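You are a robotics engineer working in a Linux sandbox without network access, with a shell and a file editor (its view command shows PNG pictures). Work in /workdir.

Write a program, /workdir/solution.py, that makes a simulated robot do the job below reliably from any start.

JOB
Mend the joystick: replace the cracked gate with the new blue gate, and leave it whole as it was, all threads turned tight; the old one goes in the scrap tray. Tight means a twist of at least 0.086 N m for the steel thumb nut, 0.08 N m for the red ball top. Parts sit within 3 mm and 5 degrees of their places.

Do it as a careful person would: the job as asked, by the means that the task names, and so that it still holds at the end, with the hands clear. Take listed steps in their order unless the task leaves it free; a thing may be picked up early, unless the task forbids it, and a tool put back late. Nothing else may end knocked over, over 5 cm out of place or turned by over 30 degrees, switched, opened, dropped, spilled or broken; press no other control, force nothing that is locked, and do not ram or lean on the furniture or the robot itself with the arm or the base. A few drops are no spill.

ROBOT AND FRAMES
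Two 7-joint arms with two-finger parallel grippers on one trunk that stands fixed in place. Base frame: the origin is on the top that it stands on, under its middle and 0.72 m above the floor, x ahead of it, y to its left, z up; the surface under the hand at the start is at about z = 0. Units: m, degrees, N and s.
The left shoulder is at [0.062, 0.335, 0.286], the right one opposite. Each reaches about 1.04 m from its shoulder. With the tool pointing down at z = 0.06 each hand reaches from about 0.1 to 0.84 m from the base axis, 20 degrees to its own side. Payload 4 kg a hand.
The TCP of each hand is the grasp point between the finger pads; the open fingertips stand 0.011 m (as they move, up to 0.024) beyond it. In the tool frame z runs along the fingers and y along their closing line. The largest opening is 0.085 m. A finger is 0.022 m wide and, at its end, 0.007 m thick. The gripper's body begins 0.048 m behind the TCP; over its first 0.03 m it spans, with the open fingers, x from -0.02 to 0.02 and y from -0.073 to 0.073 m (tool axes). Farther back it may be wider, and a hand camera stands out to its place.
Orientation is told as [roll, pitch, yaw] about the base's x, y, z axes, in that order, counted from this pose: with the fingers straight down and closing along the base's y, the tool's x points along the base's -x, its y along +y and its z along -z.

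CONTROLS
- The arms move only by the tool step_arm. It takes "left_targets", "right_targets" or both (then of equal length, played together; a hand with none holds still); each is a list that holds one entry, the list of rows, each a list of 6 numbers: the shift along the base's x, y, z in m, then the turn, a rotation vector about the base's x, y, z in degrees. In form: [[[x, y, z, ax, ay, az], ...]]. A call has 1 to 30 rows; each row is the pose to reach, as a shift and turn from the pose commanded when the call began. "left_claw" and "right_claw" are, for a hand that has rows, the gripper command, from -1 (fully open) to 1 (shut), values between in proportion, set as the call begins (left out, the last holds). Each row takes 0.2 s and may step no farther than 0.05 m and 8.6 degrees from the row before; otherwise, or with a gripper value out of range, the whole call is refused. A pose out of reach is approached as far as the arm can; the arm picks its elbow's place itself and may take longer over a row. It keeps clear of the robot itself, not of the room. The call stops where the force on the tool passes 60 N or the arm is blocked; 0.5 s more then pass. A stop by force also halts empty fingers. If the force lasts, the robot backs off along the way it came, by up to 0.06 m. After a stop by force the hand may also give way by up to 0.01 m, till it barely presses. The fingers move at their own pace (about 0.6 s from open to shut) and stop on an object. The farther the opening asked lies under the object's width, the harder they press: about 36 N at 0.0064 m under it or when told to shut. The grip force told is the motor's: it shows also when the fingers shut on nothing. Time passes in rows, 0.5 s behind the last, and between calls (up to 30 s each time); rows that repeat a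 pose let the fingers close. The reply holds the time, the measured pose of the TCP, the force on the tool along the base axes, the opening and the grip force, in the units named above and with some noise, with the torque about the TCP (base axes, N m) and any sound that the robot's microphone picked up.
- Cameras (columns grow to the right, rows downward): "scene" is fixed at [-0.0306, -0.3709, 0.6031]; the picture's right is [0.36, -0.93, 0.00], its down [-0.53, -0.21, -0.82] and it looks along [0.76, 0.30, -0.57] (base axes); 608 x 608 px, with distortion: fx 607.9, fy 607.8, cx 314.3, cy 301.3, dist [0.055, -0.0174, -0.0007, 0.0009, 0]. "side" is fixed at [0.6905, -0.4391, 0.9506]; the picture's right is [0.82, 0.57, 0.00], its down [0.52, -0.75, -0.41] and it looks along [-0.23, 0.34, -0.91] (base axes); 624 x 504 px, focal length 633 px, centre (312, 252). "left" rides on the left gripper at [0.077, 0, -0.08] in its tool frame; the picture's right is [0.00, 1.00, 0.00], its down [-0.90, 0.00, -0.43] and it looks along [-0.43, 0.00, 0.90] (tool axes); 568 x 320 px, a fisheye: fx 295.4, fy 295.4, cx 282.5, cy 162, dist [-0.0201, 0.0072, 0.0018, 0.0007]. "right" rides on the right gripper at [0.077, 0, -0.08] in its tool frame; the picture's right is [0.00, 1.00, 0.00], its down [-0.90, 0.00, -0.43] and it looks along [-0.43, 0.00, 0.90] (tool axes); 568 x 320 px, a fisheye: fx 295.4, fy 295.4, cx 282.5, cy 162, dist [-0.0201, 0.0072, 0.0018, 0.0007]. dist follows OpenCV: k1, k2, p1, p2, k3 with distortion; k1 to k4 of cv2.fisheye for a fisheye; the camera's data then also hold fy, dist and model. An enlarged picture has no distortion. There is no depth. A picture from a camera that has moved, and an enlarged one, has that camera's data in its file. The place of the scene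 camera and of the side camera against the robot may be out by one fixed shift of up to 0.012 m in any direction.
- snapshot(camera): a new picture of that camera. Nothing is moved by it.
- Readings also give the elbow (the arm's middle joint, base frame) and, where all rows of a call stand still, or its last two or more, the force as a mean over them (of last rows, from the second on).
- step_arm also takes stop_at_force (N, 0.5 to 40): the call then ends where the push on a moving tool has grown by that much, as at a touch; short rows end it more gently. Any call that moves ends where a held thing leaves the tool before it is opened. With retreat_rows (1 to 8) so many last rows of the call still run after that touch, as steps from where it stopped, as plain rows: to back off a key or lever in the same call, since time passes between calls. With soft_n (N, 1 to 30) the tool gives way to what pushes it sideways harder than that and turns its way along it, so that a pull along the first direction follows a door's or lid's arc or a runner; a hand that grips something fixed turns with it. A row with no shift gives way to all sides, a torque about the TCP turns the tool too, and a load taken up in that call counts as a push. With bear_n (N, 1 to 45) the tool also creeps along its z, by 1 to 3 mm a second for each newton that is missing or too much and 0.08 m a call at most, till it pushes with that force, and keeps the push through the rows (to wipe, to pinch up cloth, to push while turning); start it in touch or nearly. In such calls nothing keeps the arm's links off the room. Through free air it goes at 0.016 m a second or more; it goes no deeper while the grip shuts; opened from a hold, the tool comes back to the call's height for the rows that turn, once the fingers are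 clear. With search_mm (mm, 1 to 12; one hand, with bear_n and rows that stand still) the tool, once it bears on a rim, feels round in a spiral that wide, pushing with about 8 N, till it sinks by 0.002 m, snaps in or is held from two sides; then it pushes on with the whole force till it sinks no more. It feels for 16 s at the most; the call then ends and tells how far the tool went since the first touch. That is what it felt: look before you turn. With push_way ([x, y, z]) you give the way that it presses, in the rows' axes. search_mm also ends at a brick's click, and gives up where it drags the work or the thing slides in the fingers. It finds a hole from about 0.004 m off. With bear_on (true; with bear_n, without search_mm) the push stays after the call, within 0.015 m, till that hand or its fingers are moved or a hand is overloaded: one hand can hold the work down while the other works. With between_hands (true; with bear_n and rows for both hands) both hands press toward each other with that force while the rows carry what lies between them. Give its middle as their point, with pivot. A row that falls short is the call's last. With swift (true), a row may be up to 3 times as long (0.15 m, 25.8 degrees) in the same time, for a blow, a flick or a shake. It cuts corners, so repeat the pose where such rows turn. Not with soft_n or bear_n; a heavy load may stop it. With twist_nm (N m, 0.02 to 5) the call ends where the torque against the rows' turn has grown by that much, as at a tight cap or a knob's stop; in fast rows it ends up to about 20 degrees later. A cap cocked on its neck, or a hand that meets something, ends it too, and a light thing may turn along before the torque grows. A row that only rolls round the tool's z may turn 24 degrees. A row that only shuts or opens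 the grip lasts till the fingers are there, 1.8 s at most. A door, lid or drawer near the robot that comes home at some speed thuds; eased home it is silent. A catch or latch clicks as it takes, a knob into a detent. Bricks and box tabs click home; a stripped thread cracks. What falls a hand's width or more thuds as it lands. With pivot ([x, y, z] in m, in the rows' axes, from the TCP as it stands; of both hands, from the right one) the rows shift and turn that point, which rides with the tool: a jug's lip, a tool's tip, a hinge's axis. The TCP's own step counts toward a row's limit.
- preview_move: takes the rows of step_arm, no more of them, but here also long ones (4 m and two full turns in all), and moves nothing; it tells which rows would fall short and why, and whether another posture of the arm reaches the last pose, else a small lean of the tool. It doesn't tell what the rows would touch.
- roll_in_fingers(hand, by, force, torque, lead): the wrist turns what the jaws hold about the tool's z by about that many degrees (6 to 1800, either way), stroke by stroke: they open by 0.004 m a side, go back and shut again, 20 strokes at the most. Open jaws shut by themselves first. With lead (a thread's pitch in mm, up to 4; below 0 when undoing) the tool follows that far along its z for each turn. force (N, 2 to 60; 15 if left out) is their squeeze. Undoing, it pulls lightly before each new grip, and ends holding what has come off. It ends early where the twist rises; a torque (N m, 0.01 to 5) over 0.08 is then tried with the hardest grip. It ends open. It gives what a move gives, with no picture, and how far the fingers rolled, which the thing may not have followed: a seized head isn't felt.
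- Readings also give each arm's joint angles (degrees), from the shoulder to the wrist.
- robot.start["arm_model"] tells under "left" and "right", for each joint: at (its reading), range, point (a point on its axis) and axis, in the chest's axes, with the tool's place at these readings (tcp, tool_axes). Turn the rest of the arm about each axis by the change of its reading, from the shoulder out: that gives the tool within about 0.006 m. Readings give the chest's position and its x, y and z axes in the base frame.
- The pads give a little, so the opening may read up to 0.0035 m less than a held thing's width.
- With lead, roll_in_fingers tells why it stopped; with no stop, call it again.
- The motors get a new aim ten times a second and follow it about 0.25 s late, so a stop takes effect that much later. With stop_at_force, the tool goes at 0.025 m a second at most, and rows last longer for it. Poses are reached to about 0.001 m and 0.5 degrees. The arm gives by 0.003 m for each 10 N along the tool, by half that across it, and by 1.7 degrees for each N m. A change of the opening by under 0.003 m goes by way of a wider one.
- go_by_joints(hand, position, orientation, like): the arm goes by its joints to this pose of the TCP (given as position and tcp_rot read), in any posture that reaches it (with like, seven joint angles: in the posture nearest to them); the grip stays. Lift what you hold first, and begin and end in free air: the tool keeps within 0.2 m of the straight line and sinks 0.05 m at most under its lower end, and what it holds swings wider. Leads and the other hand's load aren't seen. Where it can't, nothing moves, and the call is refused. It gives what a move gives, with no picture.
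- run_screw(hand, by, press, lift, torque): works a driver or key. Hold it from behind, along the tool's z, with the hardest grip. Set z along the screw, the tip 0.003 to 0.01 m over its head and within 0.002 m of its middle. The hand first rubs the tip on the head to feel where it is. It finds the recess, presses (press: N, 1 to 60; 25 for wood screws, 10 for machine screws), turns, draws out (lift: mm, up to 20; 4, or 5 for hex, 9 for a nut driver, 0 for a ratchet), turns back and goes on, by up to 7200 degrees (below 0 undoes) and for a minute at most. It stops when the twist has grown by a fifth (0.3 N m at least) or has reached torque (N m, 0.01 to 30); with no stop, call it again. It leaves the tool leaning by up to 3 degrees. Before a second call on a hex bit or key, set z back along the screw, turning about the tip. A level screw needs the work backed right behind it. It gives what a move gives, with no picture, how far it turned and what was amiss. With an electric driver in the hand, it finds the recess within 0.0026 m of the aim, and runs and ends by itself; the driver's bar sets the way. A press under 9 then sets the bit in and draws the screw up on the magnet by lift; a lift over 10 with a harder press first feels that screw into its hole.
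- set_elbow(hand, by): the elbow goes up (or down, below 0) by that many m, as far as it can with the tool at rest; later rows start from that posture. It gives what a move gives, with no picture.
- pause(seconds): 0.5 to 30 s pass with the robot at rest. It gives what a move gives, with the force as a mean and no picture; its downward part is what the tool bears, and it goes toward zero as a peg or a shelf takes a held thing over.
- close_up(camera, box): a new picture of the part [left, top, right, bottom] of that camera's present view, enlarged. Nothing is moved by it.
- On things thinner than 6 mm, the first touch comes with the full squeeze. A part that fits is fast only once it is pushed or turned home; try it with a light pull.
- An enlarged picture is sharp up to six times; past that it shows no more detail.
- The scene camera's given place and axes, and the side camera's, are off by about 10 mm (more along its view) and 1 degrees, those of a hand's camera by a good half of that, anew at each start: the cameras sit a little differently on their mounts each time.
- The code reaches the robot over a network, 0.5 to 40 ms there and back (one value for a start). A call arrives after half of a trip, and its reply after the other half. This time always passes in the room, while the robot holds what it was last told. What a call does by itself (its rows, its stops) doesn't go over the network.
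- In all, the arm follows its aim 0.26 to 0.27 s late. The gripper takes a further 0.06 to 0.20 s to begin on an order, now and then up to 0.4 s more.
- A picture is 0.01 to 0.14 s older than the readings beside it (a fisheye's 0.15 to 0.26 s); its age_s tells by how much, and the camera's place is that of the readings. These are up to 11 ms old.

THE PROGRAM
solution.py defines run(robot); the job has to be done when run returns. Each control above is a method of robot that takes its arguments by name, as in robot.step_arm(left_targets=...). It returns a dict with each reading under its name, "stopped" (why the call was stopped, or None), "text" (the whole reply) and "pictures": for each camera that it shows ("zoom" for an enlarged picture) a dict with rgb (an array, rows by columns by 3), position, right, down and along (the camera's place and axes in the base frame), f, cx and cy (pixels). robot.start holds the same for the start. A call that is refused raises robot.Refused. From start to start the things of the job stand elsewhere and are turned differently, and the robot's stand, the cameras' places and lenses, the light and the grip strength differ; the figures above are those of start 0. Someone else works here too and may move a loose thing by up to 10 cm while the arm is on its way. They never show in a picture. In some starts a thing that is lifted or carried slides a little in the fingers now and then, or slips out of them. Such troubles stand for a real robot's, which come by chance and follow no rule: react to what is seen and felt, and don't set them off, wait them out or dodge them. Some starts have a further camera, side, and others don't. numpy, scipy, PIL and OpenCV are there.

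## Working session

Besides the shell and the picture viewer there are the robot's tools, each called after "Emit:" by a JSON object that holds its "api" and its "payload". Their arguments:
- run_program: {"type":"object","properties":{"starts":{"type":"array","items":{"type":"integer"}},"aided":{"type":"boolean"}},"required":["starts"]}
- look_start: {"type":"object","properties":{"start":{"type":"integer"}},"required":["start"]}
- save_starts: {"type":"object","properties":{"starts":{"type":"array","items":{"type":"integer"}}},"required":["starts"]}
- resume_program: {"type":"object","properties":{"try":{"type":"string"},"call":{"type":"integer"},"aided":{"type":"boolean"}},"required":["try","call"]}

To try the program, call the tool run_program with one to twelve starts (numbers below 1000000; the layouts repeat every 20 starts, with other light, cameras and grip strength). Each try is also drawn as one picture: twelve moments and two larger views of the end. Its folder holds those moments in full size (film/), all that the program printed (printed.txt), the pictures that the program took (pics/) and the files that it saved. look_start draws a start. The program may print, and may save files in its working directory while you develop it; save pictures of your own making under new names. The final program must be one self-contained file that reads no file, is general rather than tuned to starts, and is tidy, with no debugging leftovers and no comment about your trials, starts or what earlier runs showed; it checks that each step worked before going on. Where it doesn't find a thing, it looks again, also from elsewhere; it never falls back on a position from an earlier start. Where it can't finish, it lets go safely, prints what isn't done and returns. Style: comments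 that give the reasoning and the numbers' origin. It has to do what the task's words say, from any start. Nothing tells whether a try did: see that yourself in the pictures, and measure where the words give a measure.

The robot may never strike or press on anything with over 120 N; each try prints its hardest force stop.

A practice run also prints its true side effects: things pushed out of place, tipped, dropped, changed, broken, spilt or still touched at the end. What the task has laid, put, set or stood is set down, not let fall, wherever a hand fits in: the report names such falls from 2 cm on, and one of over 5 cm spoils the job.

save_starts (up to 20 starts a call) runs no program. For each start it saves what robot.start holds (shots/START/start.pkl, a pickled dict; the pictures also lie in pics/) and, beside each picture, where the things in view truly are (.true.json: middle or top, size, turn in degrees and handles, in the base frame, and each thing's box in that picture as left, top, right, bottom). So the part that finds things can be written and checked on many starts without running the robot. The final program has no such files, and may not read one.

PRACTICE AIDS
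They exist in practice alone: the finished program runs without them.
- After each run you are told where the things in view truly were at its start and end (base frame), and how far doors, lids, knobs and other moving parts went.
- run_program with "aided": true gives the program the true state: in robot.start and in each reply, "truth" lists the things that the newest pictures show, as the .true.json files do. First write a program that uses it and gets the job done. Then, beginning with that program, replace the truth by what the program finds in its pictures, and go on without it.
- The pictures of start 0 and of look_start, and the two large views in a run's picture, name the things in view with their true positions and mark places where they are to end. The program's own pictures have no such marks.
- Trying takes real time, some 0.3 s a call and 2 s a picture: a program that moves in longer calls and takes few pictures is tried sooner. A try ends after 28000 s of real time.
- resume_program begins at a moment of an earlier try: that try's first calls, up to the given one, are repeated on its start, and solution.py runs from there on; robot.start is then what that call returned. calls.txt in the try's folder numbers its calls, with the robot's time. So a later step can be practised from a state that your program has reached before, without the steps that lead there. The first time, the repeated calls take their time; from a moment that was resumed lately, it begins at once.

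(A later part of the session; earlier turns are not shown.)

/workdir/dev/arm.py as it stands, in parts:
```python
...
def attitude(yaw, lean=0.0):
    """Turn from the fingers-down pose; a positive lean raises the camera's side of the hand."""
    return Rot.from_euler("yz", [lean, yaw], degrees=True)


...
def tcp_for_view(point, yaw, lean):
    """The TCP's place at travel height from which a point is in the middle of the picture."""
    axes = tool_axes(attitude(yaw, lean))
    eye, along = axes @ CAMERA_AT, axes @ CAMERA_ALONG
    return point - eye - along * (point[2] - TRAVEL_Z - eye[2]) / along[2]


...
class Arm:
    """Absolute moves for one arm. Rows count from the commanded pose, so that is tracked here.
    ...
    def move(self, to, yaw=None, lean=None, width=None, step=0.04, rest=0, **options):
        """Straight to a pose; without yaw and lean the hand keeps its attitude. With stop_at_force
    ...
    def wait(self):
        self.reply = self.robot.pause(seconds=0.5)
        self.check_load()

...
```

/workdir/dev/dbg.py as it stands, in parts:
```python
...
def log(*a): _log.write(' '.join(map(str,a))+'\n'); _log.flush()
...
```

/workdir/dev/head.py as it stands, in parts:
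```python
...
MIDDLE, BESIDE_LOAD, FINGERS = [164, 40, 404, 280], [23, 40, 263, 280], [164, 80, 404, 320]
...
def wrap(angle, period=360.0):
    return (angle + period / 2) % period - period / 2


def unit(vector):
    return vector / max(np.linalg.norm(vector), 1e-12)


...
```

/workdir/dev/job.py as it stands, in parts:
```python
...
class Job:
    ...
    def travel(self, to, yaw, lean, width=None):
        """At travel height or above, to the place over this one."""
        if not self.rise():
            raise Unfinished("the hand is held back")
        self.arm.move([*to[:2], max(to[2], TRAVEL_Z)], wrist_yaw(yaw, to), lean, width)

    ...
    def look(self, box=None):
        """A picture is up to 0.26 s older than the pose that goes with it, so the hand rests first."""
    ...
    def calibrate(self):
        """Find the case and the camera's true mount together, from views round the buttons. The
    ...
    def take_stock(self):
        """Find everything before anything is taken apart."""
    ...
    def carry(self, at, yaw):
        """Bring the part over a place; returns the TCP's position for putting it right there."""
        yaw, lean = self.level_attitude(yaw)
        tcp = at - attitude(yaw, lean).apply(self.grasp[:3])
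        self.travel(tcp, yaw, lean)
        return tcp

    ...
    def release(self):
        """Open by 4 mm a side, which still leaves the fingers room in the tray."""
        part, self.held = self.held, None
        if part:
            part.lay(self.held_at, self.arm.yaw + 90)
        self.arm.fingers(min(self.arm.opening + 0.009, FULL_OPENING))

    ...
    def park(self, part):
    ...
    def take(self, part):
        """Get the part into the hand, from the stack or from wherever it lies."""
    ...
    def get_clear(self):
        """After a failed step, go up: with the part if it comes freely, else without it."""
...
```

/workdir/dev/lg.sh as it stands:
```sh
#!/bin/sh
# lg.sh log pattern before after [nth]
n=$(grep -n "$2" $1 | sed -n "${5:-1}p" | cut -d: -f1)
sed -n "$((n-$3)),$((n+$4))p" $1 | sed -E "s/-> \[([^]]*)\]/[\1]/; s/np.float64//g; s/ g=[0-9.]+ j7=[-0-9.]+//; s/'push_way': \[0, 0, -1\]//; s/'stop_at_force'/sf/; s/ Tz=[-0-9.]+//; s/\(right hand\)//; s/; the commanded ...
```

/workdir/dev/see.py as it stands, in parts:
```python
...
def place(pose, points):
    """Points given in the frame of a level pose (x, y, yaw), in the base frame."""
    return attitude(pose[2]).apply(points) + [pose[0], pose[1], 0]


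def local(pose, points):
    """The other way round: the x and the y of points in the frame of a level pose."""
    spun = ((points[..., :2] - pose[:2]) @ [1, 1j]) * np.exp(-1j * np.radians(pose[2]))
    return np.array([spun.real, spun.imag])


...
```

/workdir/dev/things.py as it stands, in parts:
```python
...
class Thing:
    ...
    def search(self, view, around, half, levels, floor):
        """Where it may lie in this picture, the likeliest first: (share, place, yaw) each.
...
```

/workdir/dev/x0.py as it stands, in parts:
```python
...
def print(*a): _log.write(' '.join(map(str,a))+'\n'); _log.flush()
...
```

```bash
cd /workdir; echo "# 134"; dev/lg.sh runs/015_start134/log.txt "!! TROUBLE" 8 9; echo; dev/lg.sh runs/015_start134/log.txt "!! TROUBLE" 12 22 2; echo; dev/lg.sh runs/015_start134/log.txt "!! TROUBLE" 52 22 3 | grep -v "3x\["
```

```text
# 134
  t=474.5 18x[0.0, 0.0, -87.5]  {sf: 4} [600.4, -212.9, 66.9] [-0.1, 0.0, -89.5] F=[-0.4, 0.9, 0.7] o=67.8 
  t=475.9 1x[0.0, 0.0, 0.0] w0.0  [600.2, -213.0, 67.3] [-0.2, 0.0, -89.5] F=[0.0, 0.04, 0.11] o=58.0 
  pic p015_measure_grasp_gate
GRASP gate cover True [ 1.00e-02  0.00e+00 -2.03e+01  0.00e+00  0.00e+00] [ 0.45  0.14  0.09  0.42 -0.2 ] 0.93
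  t=479.8 11x[0.0, 0.0, 54.8]  {sf: 6} [599.6, -213.2, 122.9] [-0.1, 0.0, -89.6] F=[-0.2, -0.6, -0.2] o=58.0 
        true clear gate cover1 [0.599, -0.213, 0.098] 0.0 4
  t=481.0 1x[0.0, 0.0, 33.0]   [600.6, -213.6, 156.1] [-0.1, -0.1, -89.6] F=[-0.1, 0.6, 0.4] o=0.0 stopped in row 1 : the held thing left the tool
        true clear gate cover1 [0.601, -0.213, 0.05] 0.0 0
!! TROUBLE gate cover it slipped out of the fingers
  t=482.1 1x[0.0, 0.0, 0.0] w9.0  [600.7, -213.7, 156.1] [-0.1, -0.1, -89.6] F=[0.15, 0.11, 0.12] o=10.0 
== take gate cover
  t=482.8 1x[0.1, -30.3, -1.1]/0   [599.9, -243.3, 153.4] [-0.1, 0.0, -89.9] F=[-0.7, 0.7, 0.2] o=10.0 
  pic p016_inspect_
SEARCH gate cover [(0.59, [600.9, -213.6, 47.0], (0.7)), (0.31, [577.1, -231.8, 27.9], (3.1)), (0.27, [599.6, -222.6, 39.4], (-2.2))]
  t=485.4 1x[-0.0, 30.5, 0.8]/0 w68.0  [600.8, -212.7, 155.0] [-0.1, -0.1, -89.6] F=[-0.7, -0.2, 0.7] o=68.6 
  pic p017_check_case_
CASE [ 6.0013e+02 -2.1268e+02  4.7000e-01] 6 0.13
  t=487.2 1x[-0.3, 0.2, 0.0]/0 w68.0  [600.1, -213.5, 155.0] [-0.1, 0.0, -89.6] F=[-0.1, 0.0, -0.3] o=68.6 

  t=589.0 23x[0.0, 0.0, -111.6]  {sf: 4} [853.8, -108.5, 42.1] [0.2, 28.1, -128.2] F=[-0.2, 0.5, -0.5] o=64.5 
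  t=590.5 1x[0.0, 0.0, 0.0] w0.0  [854.1, -107.9, 42.8] [0.2, 28.2, -128.2] F=[-0.34, -0.16, 1.05] o=54.0 
        true blue gate1 [0.855, -0.107, 0.02] -39.0 0
  pic p026_measure_grasp_blue
GRASP blue gate True [ 11.68   0.   -21.39  28.     0.  ] [-0.2   0.2  -0.32  0.71 -0.41] 0.53
  t=593.0 4x[0.0, 0.0, 20.0]  {sf: 6} [853.9, -107.6, 61.3] [0.1, 28.0, -128.2] F=[0.6, 1.3, -0.6] o=54.0 
        true blue gate1 [0.854, -0.107, 0.039] -39.0 0
  t=594.2 3x[0.0, 0.0, 91.9]   [852.5, -105.8, 153.6] [0.0, 27.9, -128.2] F=[0.8, 1.1, -1.5] o=54.0 
        true blue gate1 [0.853, -0.105, 0.131] -39.0 0
== fit blue gate
  t=595.9 7x[-253.3, -105.9, 0.0]/39   [716.5, -165.6, 152.9] [0.4, 28.4, -107.3] F=[0.1, -1.0, -0.3] o=0.1 stopped in row 6 : the held thing left the tool
        true blue gate1 [0.751, -0.154, 0.06] -22.0 11
!! TROUBLE blue gate it slipped out of the fingers
  t=596.9 1x[0.0, 0.0, 0.0] w9.1  [717.6, -164.6, 153.4] [0.5, 28.6, -107.6] F=[0.13, 0.2, 0.24] o=10.1 
== take blue gate
  t=598.8 7x[0.4, -26.1, 2.1]/33   [717.3, -190.9, 156.1] [-0.1, 0.2, -89.8] F=[0.4, 0.0, -0.6] o=10.1 
  pic p027_inspect_
SEARCH blue gate [(0.57, [751.0, -154.5, 56.9], (-23.5)), (0.24, [744.3, -169.8, 60.2], (-23.0)), (0.22, [761.4, -193.0, 40.7], (66.2))]
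  t=604.0 13x[16.7, 32.6, -0.7]/77   [735.4, -157.5, 154.7] [0.1, 15.3, -165.9] F=[-0.1, 0.6, -0.4] o=10.1 
  pic p028_inspect_
SEARCH blue gate [(0.55, [750.9, -155.3, 55.9], (-23.2)), (0.17, [760.2, -133.7, 53.5], (-23.7))]
  t=609.1 11x[-134.4, -6.5, 223.5]/76   [602.0, -165.0, 379.3] [0.4, 20.1, -89.8] F=[0.0, -0.1, 0.0] o=10.1 
  pic p029_surveys_
SEARCH blue gate [(0.42, [749.1, -155.0, 59.6], (-21.3)), (0.41, [749.1, -155.0, 59.9], (-21.3))]
  t=620.6 11x[130.9, 5.5, -223.6]/76   [730.4, -158.4, 154.3] [0.2, 14.9, -165.7] F=[-0.6, 1.0, 0.4] o=10.1 
  pic p030_inspect_
SEARCH blue gate [(0.62, [750.9, -155.1, 56.5], (-22.9)), (0.2, [759.0, -136.4, 54.0], (-23.7))]
  t=625.3 9x[20.2, 5.5, 0.1]/54 w64.0  [750.5, -154.0, 155.9] [0.2, 25.1, -113.1] F=[-0.5, -0.5, -0.6] o=63.3 
  t=628.9 15x[0.0, 0.0, -73.5]  {sf: 4} [751.8, -154.1, 81.5] [0.1, 25.1, -113.2] F=[0.0, 0.2, -0.1] o=63.3 
  t=630.5 1x[0.0, 0.0, 0.0] w0.0  [751.6, -154.0, 81.9] [0.2, 25.1, -113.2] F=[0.0, 0.19, 0.12] o=54.5 
        true blue gate1 [0.752, -0.154, 0.06] -22.0 10
  pic p031_measure_grasp_blue
GRASP blue gate True [ 11.88   0.   -22.43  25.     0.  ] [-0.53  0.69 -0.25  0.21  1.85] 0.59
  t=633.2 5x[0.0, 0.0, 20.0]  {sf: 6} [752.1, -153.7, 101.5] [0.1, 25.1, -113.2] F=[-0.1, 0.4, -1.8] o=54.5 
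        true blue gate1 [0.752, -0.153, 0.08] -22.0 10

        true blue gate1 [0.6, -0.213, 0.075] -1.0 8
        true blue gate1 [0.6, -0.213, 0.077] -1.0 8
        true blue gate1 [0.6, -0.212, 0.075] -1.0 8
SETTLED 8 [ 0.29 -0.14  0.54]
  t=657.8 30x[0.0, 0.0, 0.0]  {'bear_n': 3, } [600.1, -213.7, 91.5] [0.4, 27.6, -91.2] F=[-0.16, -0.04, 1.89] o=54.5 
        true blue gate1 [0.6, -0.212, 0.07] -1.0 6
CREEP 65.3
  t=664.4 30x[0.0, 0.0, 0.0]  {'bear_n': 3, } [599.5, -213.6, 89.9] [0.4, 27.6, -91.2] F=[-0.18, -0.19, 2.33] o=54.5 
        true blue gate1 [0.6, -0.212, 0.068] -1.0 5
CREEP 63.7
  t=670.7 29x[0.0, 0.0, 0.0]  {'bear_n': 3, } [599.6, -213.8, 89.2] [0.4, 27.6, -91.2] F=[-0.15, 0.08, 2.34] o=54.5 
        true blue gate1 [0.6, -0.212, 0.068] -1.0 4
CREEP 63.0
  pic p034_measure_grasp_blue
GRASP blue gate False [ 11.45   0.58 -23.54  27.11   1.69] [-2.55 -0.43  5.57  1.85 -0.45] 0.42
  t=678.5 30x[0.0, 0.0, 0.0]  {'bear_n': 3, } [599.4, -213.3, 84.2] [0.2, 27.2, -90.6] F=[0.3, -0.5, 2.4] o=54.5 
        true blue gate1 [0.6, -0.212, 0.063] -1.0 4
        true scrap tray1 [0.665, -0.008, 0.018] 118.0 4
  t=683.8 24x[0.0, 0.0, 0.0]  {'bear_n': 3, } [599.5, -213.4, 81.6] [0.2, 27.2, -90.5] F=[0.99, 0.11, 2.16] o=54.5 
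        true blue gate1 [0.6, -0.212, 0.06] -1.0 4
CREEP 55.4
  t=688.5 21x[0.0, 0.0, 0.0]  {'bear_n': 3, } [599.4, -213.7, 79.7] [0.2, 27.2, -90.5] F=[1.07, 0.2, 2.04] o=54.5 
        true blue gate1 [0.6, -0.212, 0.058] -1.0 4
CREEP 53.5
  t=692.9 19x[0.0, 0.0, 0.0]  {'bear_n': 3, } [599.6, -213.7, 78.4] [0.2, 27.2, -90.4] F=[1.14, 0.29, 2.19] o=54.5 
        true blue gate1 [0.6, -0.212, 0.057] 0.0 4
CREEP 52.2
  t=697.0 18x[0.0, 0.0, 0.0]  {'bear_n': 3, } [599.4, -213.8, 76.9] [0.2, 27.2, -90.4] F=[1.28, 0.12, 2.24] o=54.5 
        true blue gate1 [0.6, -0.212, 0.056] 0.0 4
        true steel thumb nut2 [0.358, -0.077, 0.013] -159.0 0
CREEP 50.7
  t=700.8 16x[0.0, 0.0, 0.0]  {'bear_n': 3, } [599.5, -213.9, 76.1] [0.2, 27.2, -90.4] F=[1.42, 0.23, 2.39] o=54.5 
        true blue gate1 [0.6, -0.212, 0.055] 0.0 4
CREEP 49.9
  pic p035_measure_grasp_blue
GRASP blue gate False [ 11.45   0.58 -23.54  27.11   1.69] [-0.5  -0.12 -0.36 -0.35 -1.23] 0.53
  t=708.5 30x[0.0, 0.0, 0.0]  {'bear_n': 3, } [599.6, -214.4, 69.1] [0.1, 27.2, -90.5] F=[1.1, -1.8, 1.0] o=54.5 
        true blue gate1 [0.6, -0.213, 0.048] 0.0 4
  t=710.6 8x[0.0, 0.0, 0.0]  {'bear_n': 3, } [599.5, -213.9, 68.1] [0.2, 27.2, -90.5] F=[0.0, -0.8, 1.96] o=54.5 
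        true blue gate1 [0.6, -0.213, 0.047] 0.0 4
CREEP 41.8
  pic p036_measure_grasp_blue
GRASP blue gate False [ 10.95   0.46 -23.9   26.76   0.46] [-0.13 -0.19  0.37  0.7  -0.22] 0.56
  t=718.3 30x[0.0, 0.0, 0.0]  {'bear_n': 3, } [599.5, -214.0, 65.9] [0.0, 27.4, -90.6] F=[0.9, -0.8, 1.2] o=54.5 
        true blue gate1 [0.6, -0.212, 0.044] 0.0 4
        true cracked gate1 [0.662, -0.01, 0.015] 118.0 4
  t=720.0 6x[0.0, 0.0, 0.0]  {'bear_n': 3, } [599.5, -213.9, 65.9] [0.1, 27.4, -90.6] F=[0.88, -0.25, 2.34] o=54.5 
CREEP 40.0
  pic p037_measure_grasp_blue
GRASP blue gate False [ 10.82   0.27 -23.53  27.46   0.24] [ 0.07  0.24 -0.35  0.   -0.07] 0.56
!! TROUBLE blue gate the blue gate does not slide on
  t=724.2 12x[0.0, 0.0, 56.1]  {sf: 6} [600.1, -214.0, 120.9] [0.3, 27.2, -91.1] F=[-0.6, 0.1, -1.2] o=54.5 
        true blue gate1 [0.601, -0.213, 0.1] -1.0 4
  t=725.0 1x[0.0, 0.0, 33.0]   [601.5, -213.9, 155.1] [0.2, 27.2, -91.2] F=[0.2, 0.1, -0.2] o=54.5 
        true blue gate1 [0.602, -0.212, 0.134] -1.0 4
SPOT blue gate 8.0 [-0.27 -0.03] 0.0
  t=727.9 6x[-232.9, -15.2, 0.0]/5   [366.3, -228.9, 153.6] [0.1, 27.7, -86.7] F=[0.3, 0.3, -0.9] o=54.5 
        true blue gate1 [0.366, -0.227, 0.132] 3.0 4
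        true blue gate1 [0.367, -0.227, 0.019] 3.0 4
  t=734.7 9x[0.0, 0.0, -18.0]  {sf: 3} [366.9, -229.1, 35.2] [-0.1, 27.7, -86.6] F=[-0.4, -0.7, 0.6] o=54.5 stopped in row 5 FORCE
        true blue gate1 [0.367, -0.227, 0.014] 3.0 3
PUT blue gate [ 367.3 -227.6    9. ]
  t=735.6 1x[0.0, 0.0, 0.0] w63.5  [366.8, -229.1, 35.1] [-0.1, 27.7, -86.7] F=[-0.15, -0.18, 0.12] o=62.7 
        true blue gate1 [0.367, -0.228, 0.012] 4.0 0
== take blue gate
  t=736.9 4x[0.0, 0.0, 20.0]  {sf: 6} [366.5, -228.9, 55.1] [-0.1, 27.7, -86.7] F=[0.0, 0.1, 0.1] o=62.7 
  t=739.6 5x[0.7, 32.6, 0.0]/28   [367.9, -195.6, 154.4] [-0.1, 0.2, -90.2] F=[0.3, 0.3, 0.0] o=62.7 
  pic p038_inspect_
SEARCH blue gate [(0.94, [367.5, -228.2, 7.0], (3.6)), (0.26, [368.3, -240.2, 9.1], (3.7))]
  t=743.0 1x[-0.3, -32.6, 0.8]/4 w64.0  [367.6, -229.0, 155.4] [0.0, 0.2, -86.7] F=[-1.1, 0.4, 0.4] o=64.1 
  t=748.7 26x[0.0, 0.0, -125.8]  {sf: 4} [366.5, -228.6, 29.6] [0.0, 0.2, -86.6] F=[-0.4, 1.1, -0.2] o=64.1 
```

```bash
cd /workdir; cat > dev/e4.py <<'E'


# ---- experiment: deliberate drops
_NAMES={'ball':'red ball top','dust':'white dust sleeve','first':'steel thumb nut','second':'steel thumb nut','gate':'clear gate cover','cracked':'cracked gate','blue':'blue gate'}
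def _drop(job,part,rng):
    arm=job.arm; seat=place(job.case,part.seat)
    if part is job.new_gate: way=unit(job.new_start-seat); d=rng.uniform(0.008,0.24)
    elif part is job.old_gate: way=unit(job.tray.at-seat); d=rng.uniform(0.008,0.15)
    else:
        way=attitude(job.case[2]+rng.uniform(90,290)).apply([1,0,0]); d=rng.uniform(0.004,0.09 if part.round else 0.13)
    at=seat+way*d; job.carry(at,job.case[2]+(0 if part.round else rng.uniform(-300,300)*d))
    h=job.held_at; job.release(); arm.wait(); arm.wait()
    ts=[t for t in job.robot.snapshot(camera='right')['truth'] if t['name']==_NAMES[part.name.split()[0]]]
    t=min(ts,key=lambda t:np.linalg.norm((np.array(t['centre'])-h)[:2])) if ts else None
    log('DROP',part.name,'from',np.round(local(job.case,h)*1000),'to',*(( np.round(local(job.case,np.array(t['centre']))*1000),'z',t['centre'][2],'yaw',round(wrap(t['yaw']-job.case[2])),'tilt',t['tilt'],'pic',_n[0]+1) if t else ('unseen',)))
    if t:
        c=np.array(t['centre'])
        for yaw,lean in ((-90,0),(-180,15)):
            job.travel(tcp_for_view(c,yaw,lean),yaw,lean); job.look(MIDDLE)
def run(robot):
    job=Job(robot); left=Arm(robot,'left'); left.move([*left.aim[:2],0.4]); left.move([0.36,0.3,0.42])
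    job.calibrate(); job.take_stock(); job.new_start=job.new_gate.at.copy(); rng=np.random.default_rng(int(abs(job.mount[0])*1e9))
    for part in job.parts:
        for k in range(4 if part.round else 5):
            try:
                for left_ in (1,0):
                    try: job.take(part); break
                    except Unfinished as e:
                        log('!! TROUBLE',part.name,e); job.get_clear()
                        if not left_: raise
                log('GOT',part.name)
                if k: job.park(part); 
                if k==(3 if part.round else 4): break
                if k: job.take(part)
                _drop(job,part,rng)
            except (Unfinished,robot.Refused) as e:
                log('LOST',part.name,e)
                try: job.get_clear()
                except Exception: pass
                if job.held: job.release()
                part.on_stack=False
                break
E
cat dev/head.py dev/dbg.py dev/arm.py dev/see.py dev/things.py dev/job.py dev/e4.py | grep -v 'print("trouble"' > solution.py; cp dev/job.py dev/job_v1.py
```

```text
(no output)
```

Emit:
{"api": "run_program", "payload": {"starts": [140,141,143,144,145,147,151,153], "aided": true}}

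```text
start 140: the program ran to its end; ended at 848 s after 555 calls; force stops 0; side effects: none; picture: runs/016_start140/film.png
truly, at the start (base frame, m): joystick case middle [0.663, -0.158, 0.05], turned 1.0 degrees; blue gate middle [0.864, -0.127, 0.02], turned 5.0 degrees; clear gate cover middle [0.595, -0.16, 0.05], turned 1.0 degrees; white dust sleeve middle [0.595, -0.16, 0.067], turned 1.0 degrees; steel thumb nut middle [0.595, -0.2, 0.059], turned 1.0 degrees; steel thumb nut middle [0.594, -0.12, 0.059], turned 1.0 degrees; red ball top middle [0.595, -0.16, 0.099], turned 1.0 degrees; cracked gate middle [0.595, -0.16, 0.042], turned 1.0 degrees; scrap top [0.427, -0.185, 0.011], turned 5.0 degrees; leaflet middle [0.57, 0.162, 0.133], turned -13.0 degrees; scrap tray middle [0.427, -0.185, 0.02], turned 5.0 degrees; joystick repair board middle [0.655, -0.205, 0.008], turned 5.0 degrees; orange t-shirt middle [0.181, 0.008, 0.028]
truly, at the end (base frame, m): joystick case middle [0.663, -0.159, 0.05], turned 1.0 degrees; blue gate middle [0.596, -0.161, 0.07], turned -2.0 degrees; clear gate cover middle [0.595, -0.16, 0.05], turned 1.0 degrees; white dust sleeve middle [0.555, -0.179, 0.051], turned -149.0 degrees; steel thumb nut middle [0.573, -0.118, 0.062], turned 21.0 degrees; steel thumb nut middle [0.594, -0.12, 0.059], turned 1.0 degrees; red ball top middle [0.553, -0.133, 0.064], turned 105.0 degrees; cracked gate middle [0.595, -0.16, 0.042], turned 1.0 degrees; scrap top [0.427, -0.186, 0.011], turned 5.0 degrees; joystick repair board middle [0.655, -0.206, 0.008], turned 5.0 degrees; scrap tray middle [0.427, -0.186, 0.02], turned 5.0 degrees; leaflet middle [0.57, 0.162, 0.133], turned -13.0 degrees

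start 141: the program ran to its end; ended at 937 s after 608 calls; force stops 0; side effects: none; picture: runs/016_start141/film.png
truly, at the start (base frame, m): joystick case middle [0.643, -0.163, 0.05], turned 13.0 degrees; blue gate middle [0.833, -0.11, 0.02], turned 6.0 degrees; clear gate cover middle [0.577, -0.179, 0.05], turned 13.0 degrees; white dust sleeve middle [0.577, -0.179, 0.067], turned 13.0 degrees; steel thumb nut middle [0.586, -0.217, 0.059], turned 13.0 degrees; steel thumb nut middle [0.568, -0.14, 0.059], turned 13.0 degrees; red ball top middle [0.577, -0.179, 0.099], turned 13.0 degrees; cracked gate middle [0.577, -0.179, 0.042], turned 13.0 degrees; scrap top [0.397, -0.173, 0.011], turned 6.0 degrees; scrap tray middle [0.397, -0.173, 0.02], turned 6.0 degrees; leaflet middle [0.721, 0.129, 0.133], turned -3.0 degrees; orange t-shirt middle [0.181, 0.008, 0.028]
truly, at the end (base frame, m): joystick case middle [0.643, -0.163, 0.05], turned 13.0 degrees; blue gate middle [0.626, -0.165, 0.057], turned -167.0 degrees; clear gate cover middle [0.576, -0.178, 0.05], turned 13.0 degrees; white dust sleeve middle [0.642, -0.276, 0.018], turned 141.0 degrees; steel thumb nut middle [0.57, -0.224, 0.059], turned 46.0 degrees; steel thumb nut middle [0.557, -0.165, 0.059], turned 77.0 degrees; red ball top middle [0.537, -0.193, 0.064], turned -11.0 degrees; cracked gate middle [0.576, -0.179, 0.042], turned 13.0 degrees; scrap top [0.398, -0.173, 0.011], turned 6.0 degrees; joystick repair board middle [0.626, -0.191, 0.008], turned 6.0 degrees; leaflet middle [0.721, 0.129, 0.133], turned -3.0 degrees; scrap tray middle [0.398, -0.173, 0.02], turned 6.0 degrees

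start 143: the program crashed; ended at 2 s after 1 calls; force stops 0; side effects: none; picture: runs/016_start143/film.png
truly, at the start (base frame, m): joystick case middle [0.629, -0.241, 0.05], turned 5.0 degrees; blue gate middle [0.846, -0.145, 0.02], turned 0.0 degrees; clear gate cover middle [0.561, -0.247, 0.05], turned 5.0 degrees; white dust sleeve middle [0.561, -0.247, 0.067], turned 5.0 degrees; steel thumb nut middle [0.565, -0.287, 0.059], turned 5.0 degrees; steel thumb nut middle [0.557, -0.208, 0.059], turned 5.0 degrees; red ball top middle [0.561, -0.247, 0.099], turned 5.0 degrees; cracked gate middle [0.561, -0.247, 0.042], turned 5.0 degrees; scrap top [0.406, -0.167, 0.011], turned 0.0 degrees; leaflet middle [0.525, 0.145, 0.133], turned 3.0 degrees; scrap tray middle [0.406, -0.167, 0.02], turned 0.0 degrees; joystick repair board middle [0.631, -0.206, 0.008], turned 0.0 degrees
truly, at the end (base frame, m): joystick case middle [0.629, -0.241, 0.05], turned 5.0 degrees; blue gate middle [0.846, -0.145, 0.02], turned 0.0 degrees; clear gate cover middle [0.561, -0.247, 0.05], turned 5.0 degrees; white dust sleeve middle [0.561, -0.247, 0.067], turned 5.0 degrees; steel thumb nut middle [0.565, -0.287, 0.059], turned 5.0 degrees; steel thumb nut middle [0.557, -0.208, 0.059], turned 5.0 degrees; red ball top middle [0.561, -0.247, 0.099], turned 5.0 degrees; cracked gate middle [0.561, -0.247, 0.042], turned 5.0 degrees; scrap top [0.406, -0.167, 0.011], turned 0.0 degrees; leaflet middle [0.525, 0.145, 0.133], turned 3.0 degrees; scrap tray middle [0.406, -0.167, 0.02], turned 0.0 degrees; joystick repair board middle [0.631, -0.206, 0.008], turned 0.0 degrees
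Traceback (most recent call last):
  File "solution.py", line 1337, in run
    job=Job(robot); left=Arm(robot,'left'); left.move([*left.aim[:2],0.4]); left.move([0.36,0.3,0.42])
                                            ~~~~~~~~~^^^^^^^^^^^^^^^^^^^^^
  File "solution.py", line 213, in move
    raise Unfinished(f"the arm stopped short ({self.reply['stopped'] or 'out of reach'})")
<run_path>.Unfinished: the arm stopped short (out of reach)

start 144: the program ran to its end; ended at 777 s after 476 calls; force stops 0; side effects: none; picture: runs/016_start144/film.png
truly, at the start (base frame, m): joystick case middle [0.653, -0.193, 0.05], turned -4.0 degrees; blue gate middle [0.867, -0.145, 0.02], turned -1.0 degrees; clear gate cover middle [0.586, -0.188, 0.05], turned -4.0 degrees; white dust sleeve middle [0.586, -0.188, 0.067], turned -4.0 degrees; steel thumb nut middle [0.583, -0.228, 0.059], turned -4.0 degrees; steel thumb nut middle [0.588, -0.148, 0.059], turned -4.0 degrees; red ball top middle [0.586, -0.188, 0.099], turned -4.0 degrees; cracked gate middle [0.586, -0.188, 0.042], turned -4.0 degrees; scrap top [0.427, -0.157, 0.011], turned -1.0 degrees; leaflet middle [0.687, 0.187, 0.133], turned 11.0 degrees; scrap tray middle [0.427, -0.157, 0.02], turned -1.0 degrees; joystick repair board middle [0.651, -0.201, 0.008], turned -1.0 degrees; orange t-shirt middle [0.181, 0.008, 0.028]
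truly, at the end (base frame, m): joystick case middle [0.654, -0.193, 0.05], turned -4.0 degrees; blue gate middle [0.856, -0.151, 0.02], turned -30.0 degrees; clear gate cover middle [0.586, -0.188, 0.05], turned -4.0 degrees; white dust sleeve middle [0.583, -0.21, 0.07], turned 2.0 degrees; steel thumb nut middle [0.583, -0.228, 0.059], turned -4.0 degrees; steel thumb nut middle [0.549, -0.144, 0.047], turned -93.0 degrees; red ball top middle [0.542, -0.237, 0.064], turned -22.0 degrees; cracked gate middle [0.586, -0.188, 0.042], turned -4.0 degrees; scrap top [0.427, -0.158, 0.011], turned -1.0 degrees; joystick repair board middle [0.652, -0.202, 0.008], turned -1.0 degrees; folded purple t-shirt middle [1.131, 0.021, 0.031], turned 1.0 degrees; folded purple t-shirt middle [1.126, 0.014, 0.01], turned -1.0 degrees; leaflet middle [0.687, 0.187, 0.133], turned 11.0 degrees

start 145: the program ran to its end; ended at 849 s after 544 calls; force stops 0; side effects: none; picture: runs/016_start145/film.png
truly, at the start (base frame, m): joystick case middle [0.656, -0.156, 0.05], turned -2.0 degrees; blue gate middle [0.873, -0.131, 0.02], turned 1.0 degrees; clear gate cover middle [0.588, -0.154, 0.05], turned -2.0 degrees; white dust sleeve middle [0.588, -0.154, 0.067], turned -2.0 degrees; steel thumb nut middle [0.587, -0.194, 0.059], turned -2.0 degrees; steel thumb nut middle [0.589, -0.114, 0.059], turned -2.0 degrees; red ball top middle [0.588, -0.154, 0.099], turned -2.0 degrees; cracked gate middle [0.588, -0.154, 0.042], turned -2.0 degrees; scrap top [0.433, -0.161, 0.011], turned 1.0 degrees; leaflet middle [0.612, 0.143, 0.133], turned 13.0 degrees; scrap tray middle [0.433, -0.161, 0.02], turned 1.0 degrees; joystick repair board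 middle [0.659, -0.196, 0.008], turned 1.0 degrees; orange t-shirt middle [0.181, 0.008, 0.028]
truly, at the end (base frame, m): joystick case middle [0.656, -0.156, 0.05], turned -2.0 degrees; blue gate middle [0.848, -0.144, 0.02], turned 171.0 degrees; clear gate cover middle [0.589, -0.154, 0.05], turned -2.0 degrees; white dust sleeve middle [0.545, -0.138, 0.052], turned 46.0 degrees; steel thumb nut middle [0.562, -0.211, 0.057], turned 19.0 degrees; steel thumb nut middle [0.568, -0.153, 0.059], turned 21.0 degrees; red ball top middle [0.547, -0.172, 0.063], turned 23.0 degrees; cracked gate middle [0.588, -0.154, 0.042], turned -2.0 degrees; scrap top [0.433, -0.16, 0.011], turned 1.0 degrees; joystick repair board middle [0.659, -0.195, 0.008], turned 1.0 degrees; leaflet middle [0.612, 0.143, 0.133], turned 13.0 degrees; scrap tray middle [0.433, -0.16, 0.02], turned 1.0 degrees; folded purple t-shirt middle [1.131, 0.02, 0.031], turned 1.0 degrees; folded purple t-shirt middle [1.126, 0.014, 0.01], turned -1.0 degrees

start 147: the program ran to its end; ended at 1107 s after 693 calls; force stops 0; side effects: as ball on the floor; picture: runs/016_start147/film.png
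truly, at the start (base frame, m): joystick case middle [0.64, -0.224, 0.05], turned -8.0 degrees; blue gate middle [0.837, -0.124, 0.02], turned 3.0 degrees; clear gate cover middle [0.572, -0.214, 0.05], turned -8.0 degrees; white dust sleeve middle [0.572, -0.214, 0.067], turned -8.0 degrees; steel thumb nut middle [0.566, -0.254, 0.059], turned -8.0 degrees; steel thumb nut middle [0.578, -0.175, 0.059], turned -8.0 degrees; red ball top middle [0.572, -0.214, 0.099], turned -8.0 degrees; cracked gate middle [0.572, -0.214, 0.042], turned -8.0 degrees; scrap top [0.399, -0.167, 0.011], turned 3.0 degrees; leaflet middle [0.617, 0.16, 0.133], turned -9.0 degrees; scrap tray middle [0.399, -0.167, 0.02], turned 3.0 degrees; joystick repair board middle [0.626, -0.195, 0.008], turned 3.0 degrees; orange t-shirt middle [0.181, 0.008, 0.028]
truly, at the end (base frame, m): joystick case middle [0.64, -0.224, 0.05], turned -8.0 degrees; blue gate middle [0.422, -0.306, 0.012], turned -87.0 degrees; clear gate cover middle [0.572, -0.215, 0.05], turned -8.0 degrees; white dust sleeve middle [0.572, -0.256, 0.079], turned -11.0 degrees; steel thumb nut middle [0.567, -0.254, 0.059], turned -10.0 degrees; steel thumb nut middle [0.5, -0.135, 0.013], turned 140.0 degrees; red ball top middle [1.192, -1.073, -0.704], turned 44.0 degrees; cracked gate middle [0.572, -0.215, 0.042], turned -8.0 degrees; scrap top [0.399, -0.167, 0.011], turned 3.0 degrees; scrap tray middle [0.399, -0.167, 0.02], turned 3.0 degrees; joystick repair board middle [0.626, -0.196, 0.008], turned 3.0 degrees; orange t-shirt middle [0.181, 0.008, 0.028]; leaflet middle [0.618, 0.162, 0.133], turned -8.0 degrees

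start 151: the program ran to its end; ended at 792 s after 551 calls; force stops 0; side effects: none; picture: runs/016_start151/film.png
truly, at the start (base frame, m): joystick case middle [0.683, -0.179, 0.05], turned 7.0 degrees; blue gate middle [0.881, -0.122, 0.02], turned 3.0 degrees; clear gate cover middle [0.615, -0.187, 0.05], turned 7.0 degrees; white dust sleeve middle [0.615, -0.187, 0.067], turned 7.0 degrees; steel thumb nut middle [0.62, -0.227, 0.059], turned 7.0 degrees; steel thumb nut middle [0.611, -0.147, 0.059], turned 7.0 degrees; red ball top middle [0.615, -0.187, 0.099], turned 7.0 degrees; cracked gate middle [0.615, -0.187, 0.042], turned 7.0 degrees; scrap top [0.443, -0.165, 0.011], turned 3.0 degrees; leaflet middle [0.663, 0.164, 0.133], turned -15.0 degrees; joystick repair board middle [0.67, -0.193, 0.008], turned 3.0 degrees; scrap tray middle [0.443, -0.165, 0.02], turned 3.0 degrees; orange t-shirt middle [0.181, 0.008, 0.028]
truly, at the end (base frame, m): joystick case middle [0.683, -0.18, 0.05], turned 7.0 degrees; blue gate middle [0.867, -0.15, 0.02], turned 177.0 degrees; clear gate cover middle [0.615, -0.187, 0.05], turned 7.0 degrees; white dust sleeve middle [0.627, -0.196, 0.064], turned -85.0 degrees; steel thumb nut middle [0.62, -0.227, 0.059], turned 7.0 degrees; steel thumb nut middle [0.602, -0.2, 0.062], turned 120.0 degrees; red ball top middle [0.578, -0.222, 0.064], turned 47.0 degrees; cracked gate middle [0.615, -0.187, 0.042], turned 7.0 degrees; scrap top [0.443, -0.166, 0.011], turned 3.0 degrees; joystick repair board middle [0.67, -0.194, 0.008], turned 3.0 degrees; leaflet middle [0.663, 0.164, 0.133], turned -15.0 degrees; folded purple t-shirt middle [1.131, 0.02, 0.031], turned 1.0 degrees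; folded purple t-shirt middle [1.126, 0.014, 0.01], turned -1.0 degrees; scrap tray middle [0.443, -0.166, 0.02], turned 3.0 degrees

start 153: the program ran to its end; ended at 1114 s after 692 calls; force stops 0; side effects: none; picture: runs/016_start153/film.png
truly, at the start (base frame, m): joystick case middle [0.634, -0.185, 0.05], turned 4.0 degrees; blue gate middle [0.855, -0.122, 0.02], turned 2.0 degrees; clear gate cover middle [0.566, -0.19, 0.05], turned 4.0 degrees; white dust sleeve middle [0.566, -0.19, 0.067], turned 4.0 degrees; steel thumb nut middle [0.568, -0.23, 0.059], turned 4.0 degrees; steel thumb nut middle [0.563, -0.15, 0.059], turned 4.0 degrees; red ball top middle [0.566, -0.19, 0.099], turned 4.0 degrees; cracked gate middle [0.566, -0.19, 0.042], turned 4.0 degrees; scrap top [0.416, -0.161, 0.011], turned 2.0 degrees; leaflet middle [0.602, 0.148, 0.133], turned -18.0 degrees; scrap tray middle [0.416, -0.161, 0.02], turned 2.0 degrees; joystick repair board middle [0.643, -0.192, 0.008], turned 2.0 degrees
truly, at the end (base frame, m): joystick case middle [0.634, -0.186, 0.05], turned 4.0 degrees; blue gate middle [0.8, -0.153, 0.038], turned -43.0 degrees; clear gate cover middle [0.428, -0.185, 0.028], turned 47.0 degrees; white dust sleeve middle [0.391, -0.21, 0.022], turned 93.0 degrees; steel thumb nut middle [0.573, -0.244, 0.046], turned 31.0 degrees; steel thumb nut middle [0.528, -0.242, 0.047], turned -75.0 degrees; red ball top middle [0.438, -0.112, 0.027], turned 141.0 degrees; cracked gate middle [0.535, -0.21, 0.057], turned 3.0 degrees; scrap top [0.417, -0.161, 0.011], turned 2.0 degrees; joystick repair board middle [0.643, -0.192, 0.008], turned 2.0 degrees; leaflet middle [0.62, 0.165, 0.133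], turned -12.0 degrees; scrap tray middle [0.417, -0.161, 0.02], turned 2.0 degrees; folded purple t-shirt middle [1.126, 0.014, 0.01], turned -1.0 degrees; folded purple t-shirt middle [1.131, 0.02, 0.031], turned 1.0 degrees
```

```bash
cd /workdir; cat runs/016_start143/log.txt | cut -c1-420; grep -h -E "^(DROP|LOST|GOT)" runs/016*/log.txt | awk '/^DROP/{if(l)print l; l=$0; n=0; next} l&&!n{l=l" => "$0; n=1} END{print l}' | sed -E 's/ thumb nut//; s/ top//; s/dust //; s/=> GOT.*/OK/; s/=> LOST [a-z ]* (the|it)/X/; s/DROP //; s/\. / /g; s/\.\]/]/g; s/  +/ /g' | sort | cut -c1-130; grep -n "true leaflet" runs/016_start153/log.txt | head
```

```text
  t=1.6 3x[0.0, 0.0, 102.1]   -> [541.0, -38.5, 388.3] [-0.2, -0.2, -0.1] F=[0.2, -0.4, 0.4] Tz=0.02 o=85.3 g=0.1 j7=142.7 left hand out of reach, approached as far as the arm can: row 3 (row 3: joint 6 at its end (1 is at the shoulder); short by 0.012 m and 0.0 degrees)
        true joystick case1 [0.629, -0.241, 0.05] 5.0 0
        true blue gate1 [0.846, -0.145, 0.02] 0.0 0
        true clear gate cover1 [0.561, -0.247, 0.05] 5.0 0
        true white dust sleeve1 [0.561, -0.247, 0.067] 5.0 0
        true steel thumb nut1 [0.565, -0.287, 0.059] 5.0 0
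        true steel thumb nut2 [0.557, -0.208, 0.059] 5.0 0
        true red ball top1 [0.561, -0.247, 0.099] 5.0 0
        true cracked gate1 [0.561, -0.247, 0.042] 5.0 0
        true leaflet1 [0.525, 0.145, 0.133] 3.0 0
        true scrap tray1 [0.406, -0.167, 0.02] 0.0 0
        true joystick repair board1 [0.631, -0.206, 0.008] 0.0 0
ball from [ -1 -69] to [ -1 -69] z 0.067 yaw -22 tilt 0 pic 10 OK
ball from [ 9 -62] to [ 739 -758] z -0.704 yaw 52 tilt 0 pic 16 X arm stopped short (out of reach)
ball from [-12 17] to [-41 18] z 0.064 yaw 25 tilt 79 pic 10 X ball top was not found
ball from [-15 -6] to [-84 -8] z 0.023 yaw -121 tilt 130 pic 10 OK
ball from [-19 29] to [-41 23] z 0.064 yaw 96 tilt 128 pic 18 X ball top was not found
ball from [-35 -23] to [-41 -23] z 0.063 yaw 25 tilt 54 pic 10 X ball top was not found
ball from [-37 -52] to [-42 -49] z 0.065 yaw -23 tilt 17 pic 11 X ball top
ball from [-7 -9] to [-41 -52] z 0.064 yaw -88 tilt 132 pic 10 X ball top
ball from [-70 -7] to [-123 86] z 0.027 yaw 137 tilt 104 pic 10 X ball top
blue gate from [144 72] to [ 94 155] z 0.012 yaw 24 tilt 180 pic 125 OK
blue gate from [174 29] to [175 29] z 0.062 yaw 15 tilt 0 pic 136 OK
blue gate from [196 23] to [260 18] z 0.02 yaw 173 tilt 180 pic 112 X arm stopped short (out of reach)
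blue gate from [21 3] to [55 1] z 0.057 yaw 180 tilt 165 pic 109 X blue gate was not found
blue gate from [43 21] to [44 21] z 0.057 yaw -179 tilt 177 pic 133 OK
blue gate from [54 29] to [53 29] z 0.06 yaw 1 tilt 5 pic 119 OK
blue gate from [64 32] to [62 32] z 0.061 yaw -165 tilt 173 pic 139 OK
blue gate from [8 2] to [1 0] z 0.07 yaw -3 tilt 15 pic 103 X blue gate
cracked gate from [-43 15] to [-33 -19] z 0.057 yaw -6 tilt 15 pic 127 X cracked gate
first from [ -3 -56] to [ -3 -59] z 0.057 yaw 18 tilt 21 pic 45 X first thumb nut was not found
first from [-19 -41] to [-20 -40] z 0.059 yaw 26 tilt 0 pic 42 X first thumb nut
first from [-23 38] to [-24 42] z 0.062 yaw 8 tilt 41 pic 69 X first thumb nut
first from [-24 -57] to [-24 -59] z 0.057 yaw 22 tilt 21 pic 63 X first thumb nut was not found
gate cover from [-93 -20] to [-137 15] z 0.028 yaw 43 tilt 15 pic 120 X gate cover
second from [-1 0] to [-43 -36] z 0.047 yaw 102 tilt 90 pic 83 X second thumb nut was not found
second from [-21 -1] to [-21 -1] z 0.059 yaw 23 tilt 0 pic 101 X second thumb nut
second from [-4 33] to [-24 -7] z 0.062 yaw 140 tilt 90 pic 90 X second thumb nut was not found
second from [-50 44] to [-41 42] z 0.047 yaw -89 tilt 90 pic 51 X second thumb nut was not found
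second from [-76 67] to [-84 68] z 0.013 yaw 148 tilt 180 pic 62 X second thumb nut was not found
second from [-8 6] to [-17 17] z 0.059 yaw 64 tilt 180 pic 47 X second thumb nut was not found
sleeve from [ 2 -10] to [ 2 -20] z 0.071 yaw 0 tilt 80 pic 27 X dust sleeve was not found
sleeve from [ 20 -81] to [ 41 -110] z 0.018 yaw 128 tilt 107 pic 18 X dust sleeve was not found
sleeve from [ 4 -39] to [ 4 -39] z 0.079 yaw 0 tilt 0 pic 18 X dust sleeve was not found
sleeve from [-11 9] to [-14 25] z 0.064 yaw 27 tilt 107 pic 41 X dust sleeve was not found
sleeve from [-20 -17] to [ 6 -10] z 0.064 yaw -110 tilt 107 pic 62 X dust sleeve was not found
sleeve from [-6 -4] to [-40 -16] z 0.051 yaw -151 tilt 180 pic 46 X dust sleeve was not found
sleeve from [-6 4] to [-22 22] z 0.064 yaw 74 tilt 107 pic 19 X dust sleeve was not found
10:        true leaflet1 [0.602, 0.148, 0.133] -18.0 0
201:        true leaflet1 [0.62, 0.165, 0.133] -12.0 0
```

```bash
cd /workdir; cat > dev/slides.py <<'E'
import re,sys,glob
N={'ball':'red ball top','dust':'white dust sleeve','first':'steel thumb nut','second':'steel thumb nut','gate':'clear gate cover','cracked':'cracked gate','blue':'blue gate'}
for f in sorted(sum((glob.glob(a+'/log.txt') for a in sys.argv[1:]),[])):
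    part=None; out=[]; last=None; base=None
    for l in open(f):
        if l.startswith('== take'): part=l.split()[2]; base=None
        m=re.search(r't=([\d.]+) .*-> \[([-\d.]+), ([-\d.]+), ([-\d.]+)\].* o=([\d.]+) g=([\d.]+)',l)
        if m:
            last=list(map(float,m.groups()))
            if last[5]<5: base=None
        m=re.search(r'true (.*)\d \[([-\d.]+), ([-\d.]+), ([-\d.]+)\] (\S+) (\S+)',l)
        if m and part and m.group(1)==N[part] and last[5]>5:
            x,y,z=[float(m.group(i))*1000 for i in (2,3,4)]
            if last[4]>5 and abs(x-last[1])+abs(y-last[2])>25: continue
            d=last[3]-z
            if base is None: base=(d,last[0])
            elif abs(d-base[0])>1.9 and (last[4]>5 or abs(x-last[1])+abs(y-last[2])<70): out.append(f"{part}@{last[0]:.0f}:{d-base[0]:+.0f}{'OUT' if last[4]<5 else ''}"); base=(d,base[1])
    print(f.split('/')[1],*out)
E
python3 dev/slides.py "runs/01[45]*"; dev/lg.sh runs/016_start153/log.txt "true leaflet" 22 1 2 | grep -v "true [^l]"
```

```text
014_start100
014_start102 first@318:+37OUT
014_start109
014_start114 second@450:-2 gate@486:+128OUT
015_start123
015_start125
015_start126
015_start127
015_start128 second@438:+9OUT
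015_start131
015_start132
015_start133 cracked@517:+3
015_start134 first@314:-2 blue@596:+70OUT
015_start136
015_start138 cracked@536:+8 cracked@540:+38OUT
015_start139
  t=252.7 9x[103.7, 220.0, -223.7]/59   [702.8, 56.0, 157.5] [0.0, 15.2, -149.1] F=[0.5, -0.2, 0.2] o=24.7 
  pic p023_inspect_
SEARCH dust sleeve [(0.22, [702.5, 65.9, 0.0], (-0.1)), (0.17, [742.4, 25.2, -0.0], (0.0)), (0.17, [727.6, 28.3, -0.0], (0.2))]
  t=254.7 1x[0.3, -0.2, -0.1]/0   [702.8, 55.7, 155.9] [0.0, 15.2, -149.0] F=[-0.1, -0.4, 0.1] o=24.7 
  pic p024_inspect_
SEARCH dust sleeve [(0.19, [727.1, 28.7, 0.0], (0.2)), (0.16, [697.4, 13.7, 0.0], (-0.4)), (0.15, [742.5, 25.1, -0.0], (0.0))]
  t=258.7 10x[-203.8, -320.1, 83.4]/59   [500.2, -264.2, 241.5] [0.2, 20.0, -90.0] F=[0.2, 0.1, -0.1] o=24.7 
  pic p025_surveys_
SEARCH dust sleeve [(0.22, [559.6, -152.3, 53.0], (-0.0)), (0.22, [719.2, -144.1, 50.0], (-0.3)), (0.22, [719.1, -144.0, 50.0], (-0.2))]
  t=262.1 5x[199.9, -0.1, -0.4]/0   [701.2, -264.3, 236.1] [0.0, 19.9, -90.1] F=[0.6, 0.5, 0.3] o=24.7 
  pic p026_surveys_
SEARCH dust sleeve [(0.36, [592.7, -322.2, 7.0], (-0.1)), (0.35, [592.8, -322.2, 7.0], (-0.1)), (0.29, [580.7, -192.9, 53.0], (-0.0))]
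  t=265.5 4x[-107.4, -25.7, -83.3]/20   [591.4, -289.8, 154.6] [0.1, -0.2, -89.6] F=[0.0, -0.1, -0.3] o=24.7 
  pic p027_inspect_
SEARCH dust sleeve [(0.26, [635.3, -316.1, 7.0], (0.1)), (0.22, [528.0, -249.0, 37.0], (0.1)), (0.19, [614.5, -317.0, 7.0], (0.1))]
  t=267.5 1x[0.1, -0.1, 0.0]/0   [592.2, -288.8, 154.6] [0.0, -0.1, -89.7] F=[0.4, -0.5, 0.6] o=24.7 
  pic p028_inspect_
SEARCH dust sleeve [(0.25, [527.9, -248.7, 37.0], (0.1)), (0.21, [635.3, -316.1, 7.0], (0.1)), (0.21, [614.5, -316.8, 7.0], (0.1))]
  t=270.7 6x[-12.7, 195.5, 83.5]/20   [580.4, -94.1, 240.9] [0.2, 20.0, -89.8] F=[0.6, 0.7, 0.8] o=24.7 
  pic p029_surveys_
SEARCH dust sleeve [(0.51, [824.5, 108.1, -0.0], (-0.1)), (0.38, [770.8, 51.4, -0.0], (0.2)), (0.38, [716.8, 57.3, -0.0], (-0.1))]
  t=275.3 10x[203.3, 179.4, -83.7]/61   [780.9, 85.2, 155.6] [0.0, 29.9, -150.3] F=[-1.1, -0.1, -0.1] o=24.7 
        true leaflet1 [0.62, 0.165, 0.133] -12.0 0
  pic p030_inspect_
```

```bash
cd /workdir; python3 - <<'E'
import re,glob,cv2,numpy as np,pickle
rows=[]
for f in sorted(glob.glob('runs/016*/log.txt')):
    d=f[:-7]
    for l in open(f):
        m=re.match(r'DROP (\w+).* tilt (\d+) pic (\d+)',l)
        if m: rows.append((m.group(1),int(m.group(2)),sorted(glob.glob(d+'p%03d_*.png'%int(m.group(3)))),sorted(glob.glob(d+'p%03d_*.png'%(int(m.group(3))+1)))))
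rows=[(a,b,c[0],d[0]) for a,b,c,d in rows if c and d and '_drop' in c[0] and '_drop' in d[0]]
pickle.dump(rows,open('/tmp/drops.pkl','wb'))
tiles=[]
for n,t,f,_ in sorted(rows):
    im=cv2.imread(f); h=im.shape[0]
    if n in('first','second','dust','ball'): im=im[h//4:3*h//4,h//4:3*h//4]
    im=cv2.resize(im,(200,200),interpolation=cv2.INTER_AREA); cv2.putText(im,f'{n} {t}',(3,14),0,0.5,(0,255,0),1); tiles.append(im)
while len(tiles)%7: tiles.append(tiles[0]*0)
cv2.imwrite('/tmp/a.png',np.vstack([np.hstack(tiles[i:i+7]) for i in range(0,len(tiles),7)])); print(len(rows), im.shape, h)
E
```

```text
34 (200, 200, 3) 568
```

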